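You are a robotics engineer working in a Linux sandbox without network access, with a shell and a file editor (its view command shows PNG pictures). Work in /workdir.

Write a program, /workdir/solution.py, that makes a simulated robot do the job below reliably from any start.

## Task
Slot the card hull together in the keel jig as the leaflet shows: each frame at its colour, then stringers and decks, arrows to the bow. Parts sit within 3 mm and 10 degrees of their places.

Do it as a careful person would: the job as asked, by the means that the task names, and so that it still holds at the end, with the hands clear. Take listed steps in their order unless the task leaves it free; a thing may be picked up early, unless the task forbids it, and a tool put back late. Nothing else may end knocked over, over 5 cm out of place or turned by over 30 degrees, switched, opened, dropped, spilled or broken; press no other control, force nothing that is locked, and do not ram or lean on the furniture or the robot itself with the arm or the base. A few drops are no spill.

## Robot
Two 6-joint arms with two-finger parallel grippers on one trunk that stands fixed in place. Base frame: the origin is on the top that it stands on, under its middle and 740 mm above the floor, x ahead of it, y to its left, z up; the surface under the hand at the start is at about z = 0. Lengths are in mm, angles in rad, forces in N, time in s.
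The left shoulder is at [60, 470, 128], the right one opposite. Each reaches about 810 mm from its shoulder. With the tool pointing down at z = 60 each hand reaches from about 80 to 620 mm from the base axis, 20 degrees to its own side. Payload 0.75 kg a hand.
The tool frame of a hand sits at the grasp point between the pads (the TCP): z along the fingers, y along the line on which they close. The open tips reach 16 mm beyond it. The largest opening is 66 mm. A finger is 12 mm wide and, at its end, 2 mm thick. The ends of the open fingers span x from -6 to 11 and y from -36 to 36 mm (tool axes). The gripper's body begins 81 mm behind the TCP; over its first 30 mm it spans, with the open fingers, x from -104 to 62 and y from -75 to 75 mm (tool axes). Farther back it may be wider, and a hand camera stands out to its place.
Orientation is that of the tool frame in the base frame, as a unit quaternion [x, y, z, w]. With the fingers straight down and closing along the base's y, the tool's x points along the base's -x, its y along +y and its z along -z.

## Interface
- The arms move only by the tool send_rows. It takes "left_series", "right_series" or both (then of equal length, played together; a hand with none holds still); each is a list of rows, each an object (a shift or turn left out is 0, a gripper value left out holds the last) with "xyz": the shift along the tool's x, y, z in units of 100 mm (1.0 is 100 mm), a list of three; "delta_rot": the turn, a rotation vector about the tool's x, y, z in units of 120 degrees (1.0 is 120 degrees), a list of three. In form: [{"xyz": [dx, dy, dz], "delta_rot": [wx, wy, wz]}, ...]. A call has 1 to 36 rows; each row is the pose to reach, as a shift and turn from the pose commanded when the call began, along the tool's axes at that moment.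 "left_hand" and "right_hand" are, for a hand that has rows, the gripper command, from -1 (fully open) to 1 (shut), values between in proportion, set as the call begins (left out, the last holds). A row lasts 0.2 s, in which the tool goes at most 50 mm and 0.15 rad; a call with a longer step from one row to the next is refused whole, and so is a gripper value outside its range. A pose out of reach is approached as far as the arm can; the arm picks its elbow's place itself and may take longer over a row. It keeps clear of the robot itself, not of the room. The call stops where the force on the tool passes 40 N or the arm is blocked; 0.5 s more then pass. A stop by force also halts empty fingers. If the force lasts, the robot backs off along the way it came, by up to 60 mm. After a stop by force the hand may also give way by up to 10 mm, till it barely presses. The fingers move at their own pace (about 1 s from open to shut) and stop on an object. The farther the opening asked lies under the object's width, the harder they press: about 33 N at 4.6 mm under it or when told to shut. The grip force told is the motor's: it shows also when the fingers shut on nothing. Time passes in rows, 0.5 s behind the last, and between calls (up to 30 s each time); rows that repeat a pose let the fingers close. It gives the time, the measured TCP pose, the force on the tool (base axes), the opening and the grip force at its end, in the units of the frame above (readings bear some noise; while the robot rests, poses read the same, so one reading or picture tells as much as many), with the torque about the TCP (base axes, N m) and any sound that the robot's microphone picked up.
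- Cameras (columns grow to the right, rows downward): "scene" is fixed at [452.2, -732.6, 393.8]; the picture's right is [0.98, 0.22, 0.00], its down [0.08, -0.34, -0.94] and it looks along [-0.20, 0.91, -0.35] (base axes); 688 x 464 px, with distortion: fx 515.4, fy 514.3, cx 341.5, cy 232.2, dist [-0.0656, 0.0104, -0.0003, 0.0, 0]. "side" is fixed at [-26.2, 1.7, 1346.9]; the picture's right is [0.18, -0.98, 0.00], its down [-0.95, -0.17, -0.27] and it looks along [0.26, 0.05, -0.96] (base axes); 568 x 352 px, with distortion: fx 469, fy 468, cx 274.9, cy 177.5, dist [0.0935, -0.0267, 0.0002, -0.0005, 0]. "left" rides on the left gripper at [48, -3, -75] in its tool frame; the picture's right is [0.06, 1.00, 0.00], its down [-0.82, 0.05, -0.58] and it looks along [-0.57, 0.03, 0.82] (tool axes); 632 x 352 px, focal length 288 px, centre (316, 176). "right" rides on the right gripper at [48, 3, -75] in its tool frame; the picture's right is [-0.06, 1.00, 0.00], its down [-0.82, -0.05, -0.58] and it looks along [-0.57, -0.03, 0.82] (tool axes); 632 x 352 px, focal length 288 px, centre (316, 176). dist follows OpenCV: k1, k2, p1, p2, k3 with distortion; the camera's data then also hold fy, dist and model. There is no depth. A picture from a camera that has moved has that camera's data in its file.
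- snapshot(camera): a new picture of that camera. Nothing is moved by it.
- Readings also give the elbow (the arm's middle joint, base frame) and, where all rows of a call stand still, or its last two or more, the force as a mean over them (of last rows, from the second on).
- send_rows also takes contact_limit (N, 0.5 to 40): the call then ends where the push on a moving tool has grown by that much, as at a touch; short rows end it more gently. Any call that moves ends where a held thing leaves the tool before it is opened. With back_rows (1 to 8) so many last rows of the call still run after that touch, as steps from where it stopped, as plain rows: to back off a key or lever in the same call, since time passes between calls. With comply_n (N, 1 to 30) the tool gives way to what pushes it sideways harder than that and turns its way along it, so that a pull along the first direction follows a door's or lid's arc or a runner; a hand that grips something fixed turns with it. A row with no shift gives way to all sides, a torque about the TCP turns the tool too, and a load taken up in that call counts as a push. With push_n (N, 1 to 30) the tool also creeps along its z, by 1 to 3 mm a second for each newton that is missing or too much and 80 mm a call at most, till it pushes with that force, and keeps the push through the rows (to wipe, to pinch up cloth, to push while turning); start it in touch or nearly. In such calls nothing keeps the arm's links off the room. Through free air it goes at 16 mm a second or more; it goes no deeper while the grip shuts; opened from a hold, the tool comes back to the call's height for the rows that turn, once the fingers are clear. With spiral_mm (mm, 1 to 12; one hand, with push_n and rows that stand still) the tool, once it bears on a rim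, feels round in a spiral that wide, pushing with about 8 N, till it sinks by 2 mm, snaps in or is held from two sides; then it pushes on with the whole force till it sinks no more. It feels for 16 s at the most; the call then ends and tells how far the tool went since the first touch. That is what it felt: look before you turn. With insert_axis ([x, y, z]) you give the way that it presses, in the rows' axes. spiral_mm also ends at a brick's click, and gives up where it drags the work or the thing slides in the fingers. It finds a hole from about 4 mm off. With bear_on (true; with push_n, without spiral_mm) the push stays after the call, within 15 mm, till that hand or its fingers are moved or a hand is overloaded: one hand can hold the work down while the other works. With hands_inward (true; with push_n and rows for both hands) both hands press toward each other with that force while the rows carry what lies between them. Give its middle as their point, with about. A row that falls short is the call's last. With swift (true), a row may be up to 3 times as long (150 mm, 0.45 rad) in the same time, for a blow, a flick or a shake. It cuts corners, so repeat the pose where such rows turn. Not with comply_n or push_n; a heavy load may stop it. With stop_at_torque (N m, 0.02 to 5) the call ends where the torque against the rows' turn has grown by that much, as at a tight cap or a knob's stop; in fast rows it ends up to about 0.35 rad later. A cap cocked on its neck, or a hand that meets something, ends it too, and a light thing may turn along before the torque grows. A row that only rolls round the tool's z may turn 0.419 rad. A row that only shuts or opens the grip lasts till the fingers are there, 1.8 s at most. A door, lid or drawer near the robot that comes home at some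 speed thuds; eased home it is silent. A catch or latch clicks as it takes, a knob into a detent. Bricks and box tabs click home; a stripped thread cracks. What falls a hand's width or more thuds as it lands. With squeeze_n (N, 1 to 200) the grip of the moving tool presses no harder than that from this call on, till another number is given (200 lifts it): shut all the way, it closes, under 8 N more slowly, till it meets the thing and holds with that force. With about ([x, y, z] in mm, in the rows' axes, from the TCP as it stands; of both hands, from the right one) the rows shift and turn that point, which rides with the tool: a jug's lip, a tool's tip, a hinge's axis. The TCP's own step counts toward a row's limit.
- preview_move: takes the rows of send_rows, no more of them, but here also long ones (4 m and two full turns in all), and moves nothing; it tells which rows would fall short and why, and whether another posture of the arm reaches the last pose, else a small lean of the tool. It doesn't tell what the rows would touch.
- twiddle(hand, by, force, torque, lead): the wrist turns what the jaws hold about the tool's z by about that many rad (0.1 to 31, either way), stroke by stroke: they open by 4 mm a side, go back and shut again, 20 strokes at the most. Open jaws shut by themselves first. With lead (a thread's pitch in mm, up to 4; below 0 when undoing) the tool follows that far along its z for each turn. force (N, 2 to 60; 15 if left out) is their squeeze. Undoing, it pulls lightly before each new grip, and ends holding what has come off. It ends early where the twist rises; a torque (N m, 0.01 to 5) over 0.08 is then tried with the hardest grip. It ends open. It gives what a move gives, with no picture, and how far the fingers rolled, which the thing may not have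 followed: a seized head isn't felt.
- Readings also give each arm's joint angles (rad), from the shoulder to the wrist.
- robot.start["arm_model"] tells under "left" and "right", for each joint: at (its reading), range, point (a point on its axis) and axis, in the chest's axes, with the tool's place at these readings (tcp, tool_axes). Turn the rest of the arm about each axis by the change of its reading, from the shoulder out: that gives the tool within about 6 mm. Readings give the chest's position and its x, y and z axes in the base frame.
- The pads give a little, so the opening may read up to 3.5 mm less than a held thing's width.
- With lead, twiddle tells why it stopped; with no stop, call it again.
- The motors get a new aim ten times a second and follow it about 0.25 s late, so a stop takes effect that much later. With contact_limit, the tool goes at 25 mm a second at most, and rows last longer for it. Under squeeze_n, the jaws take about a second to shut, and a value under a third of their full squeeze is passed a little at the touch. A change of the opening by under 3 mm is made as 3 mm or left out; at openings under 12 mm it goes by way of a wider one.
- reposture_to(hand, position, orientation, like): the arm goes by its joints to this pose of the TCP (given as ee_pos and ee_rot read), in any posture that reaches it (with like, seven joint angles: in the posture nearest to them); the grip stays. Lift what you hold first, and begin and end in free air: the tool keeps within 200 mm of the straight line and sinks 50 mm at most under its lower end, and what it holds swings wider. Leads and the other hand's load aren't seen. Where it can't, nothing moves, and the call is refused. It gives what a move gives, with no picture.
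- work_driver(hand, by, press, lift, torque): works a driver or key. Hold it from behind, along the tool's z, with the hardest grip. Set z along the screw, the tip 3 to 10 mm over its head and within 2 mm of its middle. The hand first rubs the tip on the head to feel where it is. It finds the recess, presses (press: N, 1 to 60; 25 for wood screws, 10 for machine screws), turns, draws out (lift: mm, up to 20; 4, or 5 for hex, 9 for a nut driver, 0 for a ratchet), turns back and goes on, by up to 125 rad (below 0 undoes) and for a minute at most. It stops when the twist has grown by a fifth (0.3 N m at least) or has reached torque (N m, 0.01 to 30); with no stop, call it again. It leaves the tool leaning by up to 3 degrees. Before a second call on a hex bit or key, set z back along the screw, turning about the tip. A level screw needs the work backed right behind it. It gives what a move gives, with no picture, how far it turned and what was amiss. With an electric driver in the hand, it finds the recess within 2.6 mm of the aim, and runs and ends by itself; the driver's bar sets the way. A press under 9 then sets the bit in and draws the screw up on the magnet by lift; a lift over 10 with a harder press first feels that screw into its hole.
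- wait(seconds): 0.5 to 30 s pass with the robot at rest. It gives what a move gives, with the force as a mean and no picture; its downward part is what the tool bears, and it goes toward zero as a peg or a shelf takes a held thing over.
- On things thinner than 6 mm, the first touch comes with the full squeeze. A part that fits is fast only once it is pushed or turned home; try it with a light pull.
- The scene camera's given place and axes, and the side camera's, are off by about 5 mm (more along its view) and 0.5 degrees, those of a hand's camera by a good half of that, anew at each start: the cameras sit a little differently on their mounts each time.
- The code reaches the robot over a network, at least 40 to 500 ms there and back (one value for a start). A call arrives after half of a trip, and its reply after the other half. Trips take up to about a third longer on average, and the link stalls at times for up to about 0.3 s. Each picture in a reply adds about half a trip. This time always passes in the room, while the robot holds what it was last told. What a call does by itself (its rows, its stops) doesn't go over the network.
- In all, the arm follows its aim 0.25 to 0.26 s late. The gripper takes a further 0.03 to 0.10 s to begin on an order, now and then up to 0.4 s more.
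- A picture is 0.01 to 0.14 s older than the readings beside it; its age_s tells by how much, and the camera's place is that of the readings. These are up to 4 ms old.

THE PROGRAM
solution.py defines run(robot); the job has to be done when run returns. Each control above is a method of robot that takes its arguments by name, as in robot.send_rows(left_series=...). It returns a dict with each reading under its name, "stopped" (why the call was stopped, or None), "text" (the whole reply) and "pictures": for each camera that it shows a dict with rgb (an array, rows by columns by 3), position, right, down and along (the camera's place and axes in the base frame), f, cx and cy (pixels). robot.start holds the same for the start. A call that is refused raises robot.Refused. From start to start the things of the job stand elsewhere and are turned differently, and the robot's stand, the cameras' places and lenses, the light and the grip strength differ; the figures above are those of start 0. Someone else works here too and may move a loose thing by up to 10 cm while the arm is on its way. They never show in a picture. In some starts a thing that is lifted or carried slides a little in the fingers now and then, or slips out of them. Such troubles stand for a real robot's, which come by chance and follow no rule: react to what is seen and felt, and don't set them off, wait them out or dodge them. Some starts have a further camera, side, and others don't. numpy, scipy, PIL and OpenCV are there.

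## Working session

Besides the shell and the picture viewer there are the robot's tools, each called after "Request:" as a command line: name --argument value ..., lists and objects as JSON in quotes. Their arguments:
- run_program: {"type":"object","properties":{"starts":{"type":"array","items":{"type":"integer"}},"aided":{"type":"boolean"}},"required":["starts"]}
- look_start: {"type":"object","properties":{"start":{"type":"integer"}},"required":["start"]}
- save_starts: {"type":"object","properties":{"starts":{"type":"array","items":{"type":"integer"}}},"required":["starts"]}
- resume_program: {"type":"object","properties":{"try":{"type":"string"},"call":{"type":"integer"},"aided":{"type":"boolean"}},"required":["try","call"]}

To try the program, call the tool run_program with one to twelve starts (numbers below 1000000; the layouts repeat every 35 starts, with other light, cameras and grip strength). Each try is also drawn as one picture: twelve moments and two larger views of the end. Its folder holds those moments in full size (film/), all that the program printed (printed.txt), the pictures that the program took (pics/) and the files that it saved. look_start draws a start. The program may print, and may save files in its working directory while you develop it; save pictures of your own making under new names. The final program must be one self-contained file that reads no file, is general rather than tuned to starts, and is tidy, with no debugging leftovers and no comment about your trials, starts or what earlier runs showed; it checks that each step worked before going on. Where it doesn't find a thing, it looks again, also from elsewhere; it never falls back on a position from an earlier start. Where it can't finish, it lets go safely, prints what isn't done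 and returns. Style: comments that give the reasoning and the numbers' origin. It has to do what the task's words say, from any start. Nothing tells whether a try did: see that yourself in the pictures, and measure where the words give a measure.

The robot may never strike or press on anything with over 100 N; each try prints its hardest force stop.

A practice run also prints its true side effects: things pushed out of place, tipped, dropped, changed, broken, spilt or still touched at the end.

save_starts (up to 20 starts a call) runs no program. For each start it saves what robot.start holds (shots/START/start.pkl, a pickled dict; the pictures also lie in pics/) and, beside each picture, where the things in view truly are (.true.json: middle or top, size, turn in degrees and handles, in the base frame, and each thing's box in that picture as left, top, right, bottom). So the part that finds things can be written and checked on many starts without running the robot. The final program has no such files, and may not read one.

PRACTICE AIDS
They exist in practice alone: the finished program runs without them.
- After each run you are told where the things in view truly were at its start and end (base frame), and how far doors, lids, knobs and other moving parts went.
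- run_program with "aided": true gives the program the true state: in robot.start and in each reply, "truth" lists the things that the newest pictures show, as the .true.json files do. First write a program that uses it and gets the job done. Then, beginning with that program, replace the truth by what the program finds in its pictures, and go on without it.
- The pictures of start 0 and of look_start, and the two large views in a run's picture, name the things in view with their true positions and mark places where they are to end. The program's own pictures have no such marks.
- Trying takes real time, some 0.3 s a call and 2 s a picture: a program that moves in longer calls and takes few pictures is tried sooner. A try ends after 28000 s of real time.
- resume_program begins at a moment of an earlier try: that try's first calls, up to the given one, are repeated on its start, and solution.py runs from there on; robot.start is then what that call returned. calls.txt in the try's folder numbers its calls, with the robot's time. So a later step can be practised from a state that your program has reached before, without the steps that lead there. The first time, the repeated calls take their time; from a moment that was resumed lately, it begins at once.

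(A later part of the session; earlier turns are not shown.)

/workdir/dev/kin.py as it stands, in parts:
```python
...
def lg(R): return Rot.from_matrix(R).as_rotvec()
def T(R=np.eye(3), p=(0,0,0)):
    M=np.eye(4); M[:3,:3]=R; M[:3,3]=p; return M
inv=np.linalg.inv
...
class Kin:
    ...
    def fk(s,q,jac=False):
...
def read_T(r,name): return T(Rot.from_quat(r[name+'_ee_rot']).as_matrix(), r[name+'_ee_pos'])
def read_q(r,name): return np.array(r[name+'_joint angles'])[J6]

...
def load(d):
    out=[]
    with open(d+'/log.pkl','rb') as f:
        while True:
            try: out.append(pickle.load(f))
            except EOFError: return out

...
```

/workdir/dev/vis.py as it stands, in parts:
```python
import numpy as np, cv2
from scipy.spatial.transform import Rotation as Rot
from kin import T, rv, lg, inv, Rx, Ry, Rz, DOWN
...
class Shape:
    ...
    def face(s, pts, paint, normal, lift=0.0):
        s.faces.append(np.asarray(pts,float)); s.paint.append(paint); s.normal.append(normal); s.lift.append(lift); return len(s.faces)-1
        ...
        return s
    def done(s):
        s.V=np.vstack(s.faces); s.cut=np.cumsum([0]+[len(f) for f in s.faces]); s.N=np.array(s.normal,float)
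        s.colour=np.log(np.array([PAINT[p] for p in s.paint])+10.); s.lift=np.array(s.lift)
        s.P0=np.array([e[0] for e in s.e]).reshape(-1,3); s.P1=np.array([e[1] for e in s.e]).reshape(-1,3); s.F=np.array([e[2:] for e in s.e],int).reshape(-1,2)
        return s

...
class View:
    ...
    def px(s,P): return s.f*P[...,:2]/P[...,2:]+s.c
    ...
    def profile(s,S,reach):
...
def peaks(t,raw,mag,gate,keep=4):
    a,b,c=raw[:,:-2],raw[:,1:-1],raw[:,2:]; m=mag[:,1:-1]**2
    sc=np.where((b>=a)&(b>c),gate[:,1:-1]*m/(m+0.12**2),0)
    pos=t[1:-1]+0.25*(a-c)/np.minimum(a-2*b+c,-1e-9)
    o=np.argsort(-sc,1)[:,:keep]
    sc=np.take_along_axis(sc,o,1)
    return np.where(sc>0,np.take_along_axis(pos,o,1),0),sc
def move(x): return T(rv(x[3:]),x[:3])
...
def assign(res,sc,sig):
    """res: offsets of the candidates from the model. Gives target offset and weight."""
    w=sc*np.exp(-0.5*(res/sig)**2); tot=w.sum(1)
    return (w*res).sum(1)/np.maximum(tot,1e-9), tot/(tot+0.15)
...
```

View /workdir/v/a.png

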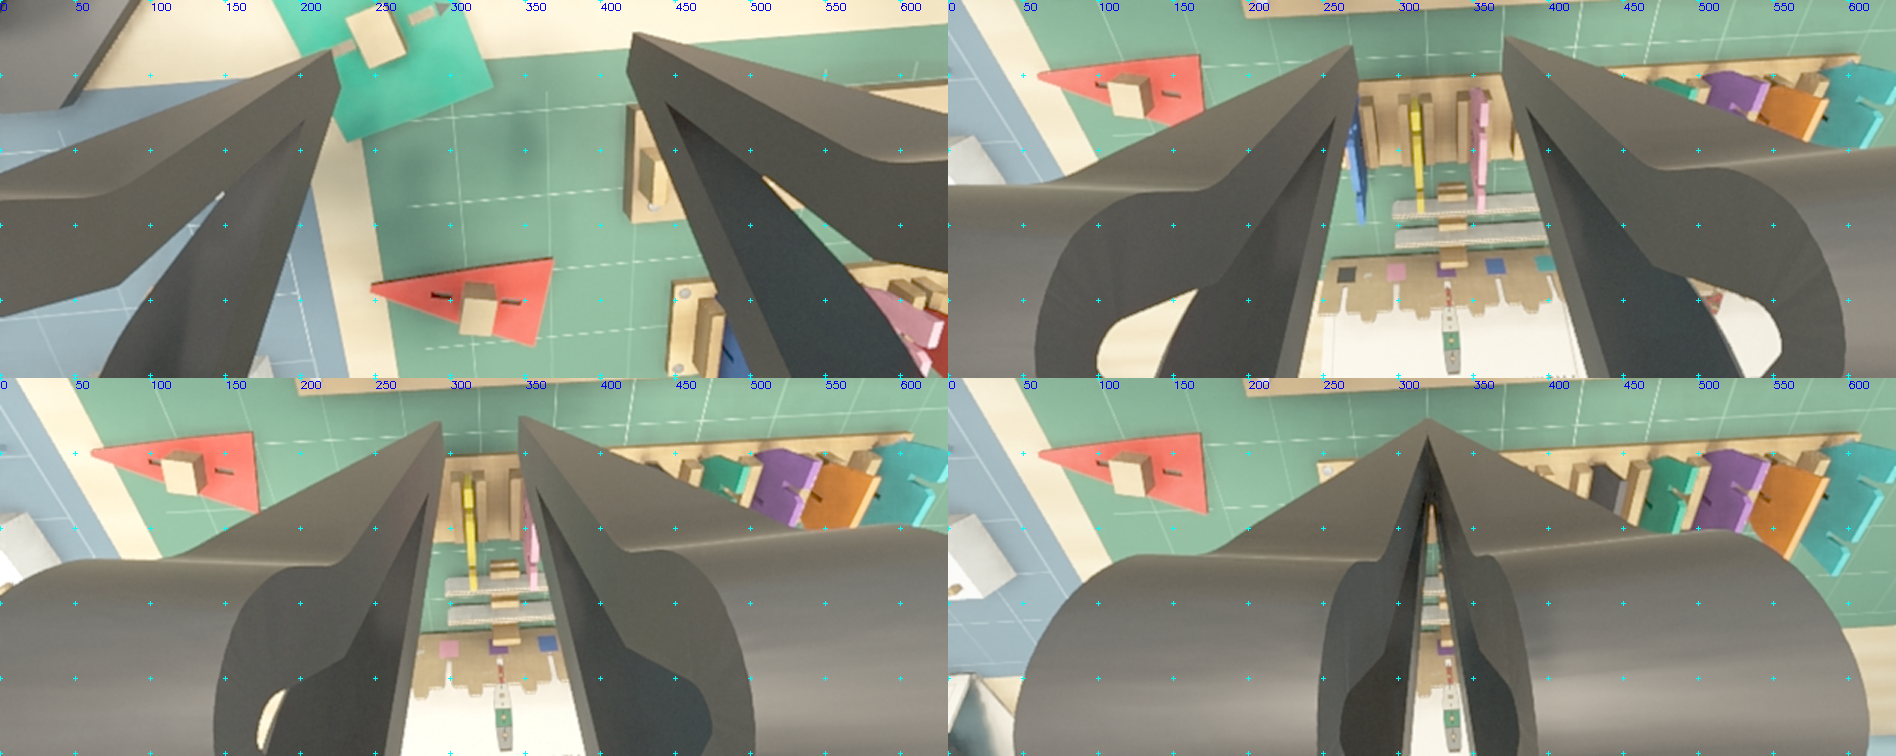

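```bash
cd /workdir/dev; python3 - <<'EOF'
s=open('vis.py').read()
s=s.replace("    def done(s):","""    def hull(s, pts, paint, edges=True):
        pts=np.array(pts,float); h=ConvexHull(pts); b=len(s.faces)
        for tri,eq in zip(h.simplices,h.equations): s.face(pts[tri],paint,eq[:3])
        for i,(tri,nb) in enumerate(zip(h.simplices,h.neighbors)):
            s.e+=[(pts[tri[k-1]],pts[tri[k-2]],b+i,b+nb[k]) for k in range(3) if nb[k]>i and edges]
        return s
    def done(s):""").replace("import numpy as np, cv2","import numpy as np, cv2\nfrom scipy.spatial import ConvexHull")
open('vis.py','w').write(s)
EOF
cat > fing.py <<'EOF'
from par import *; from kin import *
from scipy.optimize import least_squares
np.set_printoptions(suppress=True,linewidth=200,precision=2)
st,D=pickle.load(open('../g/all.pkl','rb'))
def mount(r,c,p): return inv(read_T(r,c))@View(p).read
M=mount(D[43][2],'right',D[43][1]); v=View(D[43][1])
op={32:66,43:33,44:17,46:0}; org={32:(0,0),43:(948,0),44:(0,378),46:(948,378)}
pts=dict(A={32:[(333,48),(633,32)],43:[(1353,45),(1505,36)],44:[(441,421),(519,416)],46:[(1427,419),(1427,419)]},
 B={32:[(341,88),(626,70)],43:[(1358,84),(1503,74)],44:[(444,459),(519,455)]},
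 Cin={32:[(100,198),(890,162)],43:[(1205,188),(1660,170)],44:[(335,566),(630,551)],46:[(1378,560),(1478,555)]},
 Cout={43:[(1050,184),(1825,150)],44:[(165,557),(790,530)],46:[(1205,555),(1655,530)]},
 H={32:[(304,121),(666,101)],43:[(1336,116),(1527,107)],44:[(429,492),(536,487)]})
for n,o in pts.items():
    def res(x): return np.ravel([v.px((np.array([x[0],k*(op[i]/2+x[1]),x[2]])-M[:3,3]-(0,x[3],0))@M[:3,:3])-((np.array(u)-org[i])/1.5+(0,100)) for i,us in o.items() for k,u in zip((-1,1),us)])
    s=least_squares(res,[5,0,0,0]); print(n,s.x,np.std(s.fun))
lines={32:[(247,378),(785,378)],43:[(1297,378),(1585,378)],44:[(400,756),(584,756)],46:[(1412,756),(1457,756)]}
def res(x):
    out=[]
    for i,us in lines.items():
        for k,u in zip((-1,1),us):
            a,b=[v.px((np.array([p[0],k*(op[i]/2+p[1]),p[2]])-M[:3,3]-(0,x[2],0))@M[:3,:3]) for p in ((-3,0,16),(x[0],x[1],-50))]; q=(np.array(u)-org[i])/1.5+(0,100)
            out.append(a[0]+(b[0]-a[0])*(q[1]-a[1])/(b[1]-a[1])-q[0])
    return out
s=least_squares(res,[-20,1,0]); print('D',s.x,np.std(s.fun))
for s in range(0,35,3):
    r=pickle.load(open(f'../shots/{s}/start.pkl','rb')); print([np.r_[m[:3,3],np.degrees(lg(m[:3,:3]))] for m in [mount(r,c,r['pictures'][c]) for c in('left','right')]])
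EOF
python3 fing.py
```

```text
A [ 5.77  0.08 10.85 -1.81] 0.47772779204402877
B [-4.14  0.34 11.01 -1.7 ] 0.6607565354640595
Cin [ 18.21   5.25 -45.57  -1.82] 1.8357219057902507
Cout [ 17.8   23.02 -43.09  -1.23] 2.151311465215864
H [-0.1   1.81 -7.92 -1.74] 0.40905480037027026
D [-15.53   3.32  -1.88] 5.645567843698822
[array([ 48.6 ,  -2.25, -74.34, -28.07, -26.68,  83.75]), array([ 47.65,   3.44, -75.85, -26.79, -28.61,  90.34])]
[array([ 47.1 ,  -3.81, -74.38, -27.93, -26.48,  83.63]), array([ 47.55,   2.23, -76.23, -26.73, -28.43,  90.28])]
[array([ 47.8 ,  -3.5 , -74.77, -28.16, -26.5 ,  83.52]), array([ 47.89,   3.08, -75.65, -26.93, -28.69,  90.17])]
[array([ 48.29,  -3.1 , -74.54, -28.18, -26.44,  83.61]), array([ 47.95,   2.99, -75.94, -26.88, -28.56,  90.18])]
[array([ 48.  ,  -3.5 , -74.55, -28.16, -26.47,  83.58]), array([ 48.  ,   2.63, -75.95, -27.05, -28.64,  90.18])]
[array([ 47.  ,  -2.9 , -74.65, -28.05, -26.37,  83.61]), array([ 47.45,   2.74, -75.83, -26.75, -28.57,  90.17])]
[array([ 47.79,  -3.75, -74.76, -28.1 , -26.4 ,  83.66]), array([ 47.8 ,   2.43, -75.85, -26.84, -28.5 ,  90.28])]
[array([ 47.99,  -3.5 , -74.57, -28.12, -26.35,  83.56]), array([ 47.8 ,   2.79, -75.84, -26.94, -28.52,  90.14])]
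[array([ 48.15,  -2.76, -74.64, -27.96, -26.29,  83.63]), array([ 47.7 ,   3.18, -75.95, -26.74, -28.54,  90.21])]
[array([ 46.89,  -2.1 , -74.25, -28.11, -26.43,  83.63]), array([ 47.4 ,   2.99, -75.95, -26.83, -28.61,  90.25])]
[array([ 47.  ,  -3.4 , -74.46, -28.19, -26.39,  83.66]), array([ 47.51,   2.64, -76.05, -26.9 , -28.59,  90.19])]
[array([ 47.5 ,  -3.3 , -74.87, -28.05, -26.48,  83.62]), array([ 47.85,   2.53, -76.23, -26.79, -28.55,  90.28])]
```

```bash
cd /workdir/dev; cat > fing2.py <<'EOF'
from par import *; from kin import *; from ba1 import bundle
np.set_printoptions(suppress=True,linewidth=200,precision=2)
st,D=pickle.load(open('../g/all.pkl','rb'))
def mount(r,c,p): return inv(read_T(r,c))@View(p).read
starts=[pickle.load(open(f'../shots/{s}/start.pkl','rb')) for s in range(35)]
MN={}
for c in('left','right'):
    Ms=[mount(r,c,r['pictures'][c]) for r in starts]; MN[c]=T(Rot.from_matrix([m[:3,:3] for m in Ms]).mean().as_matrix(),np.mean([m[:3,3] for m in Ms],0)); print(c,MN[c][:3,3],np.round(MN[c][:3,:3].T,4).tolist())
# three silhouette lines of a finger: outer front, tip, inner back
def lines(x): return [((x[0],x[1],x[2]),(x[3],x[4],-43)),((x[5],0,x[6]),(x[7],0,x[6])),((x[7],0,x[6]),(x[8],x[9],-45))]
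x0=np.array([5.8,1,10.9,17.8,23,5.8,11,-4.1,-15,3.])
data=[(c,View(r['pictures'][c]),66,2*i+(c=='right')) for i,r in enumerate(starts) for c in('left','right')]+[('right',View(D[i][1]),o,70) for i,o in((32,66),(34,66),(43,33),(44,16.9),(45,5.9))]
def geom(x,c,v,o,t):
    U=[];N=[];M=MN[c]@move(np.r_[t[:3],t[3:]/200])
    for k in(-1,1):
        for (a,b),fr,sg in zip(lines(x),(np.linspace(.03,.75,25),np.linspace(.15,.85,5),np.linspace(.03,.8,25)),(1,-1,-1)):
            P=np.array(a)+fr[:,None]*(np.array(b)-a); P[:,1]=k*(P[:,1]+o/2); u=v.px((P-M[:3,3])@M[:3,:3]); d=u[-1]-u[0]; d/=np.linalg.norm(d)
            U.append(u); N.append(np.tile(np.array([d[1],-d[0]])*k*sg,(len(u),1)))
    return np.vstack(U),np.vstack(N)
ts=np.zeros((71,6)); x=x0.copy()
for rnd,(reach,sig) in enumerate([(18,8),(18,5),(10,3),(6,2),(4,1),(3,1),(3,.7),(3,.7)]):
    H=np.zeros((10+426,)*2); g=np.zeros(436); tot=[]
    for c,v,o,k in data:
        u,n=geom(x,c,v,o,ts[k]); ok=((u>4)&(u<(628,348))).all(1); S=dict(u=u,n=n,step=np.tile([2.,0,0],(len(u),1)),pa=np.array(['a']*len(u)),pb=np.array(['b']*len(u)))
        pos,sc=peaks(*v.profile(S,reach)); r,w=assign(pos,sc,sig); w*=ok/(1+(r/sig)**2)
        J=np.zeros((len(u),436))
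        for j in range(10): J[:,j]=np.sum((geom(x+np.eye(10)[j]*.01,c,v,o,ts[k])[0]-u)*n,1)/.01*(rnd>1)
        for j in range(6): J[:,10+6*k+j]=np.sum((geom(x,c,v,o,ts[k]+np.eye(6)[j]*.01)[0]-u)*n,1)/.01
        H+=J.T@(J*w[:,None]); g+=J.T@(w*r); tot.append((w.sum(),ok.sum(),w@r**2))
    pr=np.r_[[1/5**2]*10,np.tile([1/2**2]*3+[1/.6**2]*3,71)]*(1 if rnd>1 else 10); d=np.linalg.solve(H+np.diag(pr),g-pr*np.r_[x-x0,ts.ravel()]); x+=d[:10]; ts+=d[10:].reshape(-1,6)
    t=np.sum(tot,0); print(x,t[0]/t[1],np.sqrt(t[2]/t[0]))
print(ts[:70:2].mean(0),ts[1:70:2].mean(0),ts[:70].std(0),np.abs(ts).max(0),ts[70],ts[27],ts[26])
EOF
python3 fing2.py; python3 - <<'EOF'
from kin import *
np.set_printoptions(suppress=True,linewidth=200,precision=2)
L=load('../runs/004_start13'); k={c:Kin(L[0][2],c) for c in('left','right')}; E=[];Tq=[]
for a,b in zip(L,L[1:]):
    if b[0]=='note':
        c,G,q=b[2]; r=a[2]; qr=read_q(r,c); M,J=k[c].fk(qr,True)
        E.append(qr-q); Tq.append(J.T@np.r_[np.array(r[c+'_force'])/1000,r[c+'_wrist_torque']])
E=np.array(E);Tq=np.array(Tq)
for j in range(6):
    p=np.polyfit(E[:,j],Tq[:,j],1); print(j,p,np.corrcoef(E[:,j],Tq[:,j])[0,1].round(2),Tq[:,j].min().round(2),Tq[:,j].max().round(2))
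print(np.c_[E[46:80,:3]*1000,Tq[46:80,:3]][::2])
EOF
```

```text
left [ 47.51  -2.99 -74.52] [[0.0599, 0.9982, -0.0005], [-0.8167, 0.0487, -0.5749], [-0.5739, 0.0348, 0.8182]]
right [ 47.57   2.82 -75.93] [[-0.06, 0.9982, 0.0005], [-0.8167, -0.0488, -0.575], [-0.574, -0.0349, 0.8181]]
[  5.8   1.   10.9  17.8  23.    5.8  11.   -4.1 -15.    3. ] 0.7104873578340979 3.4504817482532903
[  5.8   1.   10.9  17.8  23.    5.8  11.   -4.1 -15.    3. ] 0.6315609248585923 2.5087837846536853
[  6.52   1.76  11.39  17.88  24.51   5.8   12.92  -2.61 -18.24   4.14] 0.5489648893108693 1.6689740595935572
[  6.68   1.62  11.35  18.02  24.05   5.8   13.09  -1.96 -20.14   4.72] 0.5226842956830015 1.056185656553862
[  6.9    1.18  11.21  17.93  24.46   5.8   13.37  -1.69 -20.89   4.98] 0.4417750597656501 0.5224033467375399
[  6.94   1.13  11.19  17.93  24.58   5.8   13.67  -1.57 -21.08   5.05] 0.48449074437195006 0.4113995978324253
[  6.95   1.13  11.19  17.95  24.62   5.8   13.79  -1.54 -21.12   5.06] 0.45918794247172623 0.28409473303812127
[  6.95   1.15  11.2   17.97  24.6    5.8   13.87  -1.52 -21.13   5.07] 0.4690060169439366 0.2738329642079974
[ 0.01 -0.06 -0.05 -0.    0.03 -0.08] [ 0.4   0.05  0.06 -0.    0.04  0.03] [1.14 1.39 3.95 0.15 0.18 0.58] [ 2.85  4.68 10.63  0.43  0.52  2.67] [-1.33  0.07 -1.79  0.25 -0.43  0.07] [-1.39  0.01 -1.73  0.08 -0.29  0.12] [ 1.89 -0.4   0.15  0.11 -0.06  0.11]
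0 [21.31 -0.13] 0.18 -1.61 1.4
1 [-13.24   0.75] -0.12 -2.04 3.77
2 [363.74   0.07] 0.72 -6.27 6.93
3 [1.31 0.01] 0.04 -0.66 0.55
4 [-113.25   -0.29] -0.2 -4.37 5.95
5 [ 3.46 -0.01] 0.4 -0.09 0.12
[[  3.37  26.96  -5.21  -0.35   0.7   -2.09]
 [  4.37  23.96   3.79  -0.17   0.55  -2.31]
 [  7.53  21.24   5.86   0.54   2.55   2.18]
 [  7.66  18.49   4.99   0.14   3.26   4.24]
 [  8.9   10.89   4.43   0.22   3.12   4.64]
 [  5.95   9.47   2.58  -0.04   2.66   4.51]
 [  1.85  12.3   -2.7   -0.08   1.07   1.16]
 [  4.66  16.49  -8.01  -0.3   -1.5   -4.51]
 [  3.37  21.96 -10.21   0.03  -0.76  -3.7 ]
 [  3.03  25.27 -10.16  -0.09  -0.98  -5.38]
 [  3.07  22.35  -4.78  -0.38   0.79  -1.45]
 [  5.55  15.24   5.86  -0.09   1.49   0.16]
 [  3.28   4.5   11.04  -0.24   2.8    4.83]
 [  3.3  -10.01  11.05  -0.37   2.04   5.87]
 [  4.79  -2.73  -0.01  -0.56  -1.08  -1.28]
 [  6.28   6.5   -8.96   0.09  -1.17  -2.07]
 [  6.31  18.8  -10.47   0.4   -1.26  -5.09]]
```

```bash
cd /workdir; ls -la . dev runs; wc -l dev/*.py
```

```text
.:
total 48
drwxr-xr-x  9 agent agent 4096 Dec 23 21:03 .
drwxr-xr-x 22 root  root  4096 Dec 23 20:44 ..
drwxr-xr-x  3 agent agent 4096 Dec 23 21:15 dev
drwxr-xr-x  2 agent agent 4096 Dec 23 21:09 g
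-rw-r--r--  1 agent agent  647 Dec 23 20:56 mont.py
drwxr-xr-x  2 agent agent 4096 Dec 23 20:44 pics
drwxr-xr-x  4 agent agent 4096 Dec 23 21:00 runs
drwxr-xr-x 37 agent agent 4096 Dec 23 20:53 shots
-rw-r--r--  1 agent agent 2354 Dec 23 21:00 solution.py
drwxr-xr-x  3 agent agent 4096 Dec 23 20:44 start0
drwxr-xr-x  2 agent agent 4096 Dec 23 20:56 v

dev:
total 64
drwxr-xr-x 3 agent agent 4096 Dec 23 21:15 .
drwxr-xr-x 9 agent agent 4096 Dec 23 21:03 ..
drwxr-xr-x 2 agent agent 4096 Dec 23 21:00 __pycache__
-rw-r--r-- 1 agent agent 1699 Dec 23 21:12 armerr.py
-rw-r--r-- 1 agent agent  627 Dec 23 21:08 ba0.py
-rw-r--r-- 1 agent agent 3343 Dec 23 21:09 ba1.py
-rw-r--r-- 1 agent agent 1833 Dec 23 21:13 fing.py
-rw-r--r-- 1 agent agent 2571 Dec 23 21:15 fing2.py
-rw-r--r-- 1 agent agent 3569 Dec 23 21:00 kin.py
-rw-r--r-- 1 agent agent 7927 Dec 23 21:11 par.py
-rw-r--r-- 1 agent agent 1323 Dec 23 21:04 rect.py
-rw-r--r-- 1 agent agent  247 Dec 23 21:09 rect2.py
-rw-r--r-- 1 agent agent 9315 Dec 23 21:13 vis.py

runs:
total 16
drwxr-xr-x 4 agent agent 4096 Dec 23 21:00 .
drwxr-xr-x 9 agent agent 4096 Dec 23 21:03 ..
drwxr-xr-x 4 agent agent 4096 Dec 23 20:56 003_start0
drwxr-xr-x 4 agent agent 4096 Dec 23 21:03 004_start13
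   26 dev/armerr.py
    9 dev/ba0.py
   45 dev/ba1.py
   26 dev/fing.py
   32 dev/fing2.py
   76 dev/kin.py
  107 dev/par.py
   21 dev/rect.py
    4 dev/rect2.py
  145 dev/vis.py
  491 total
```

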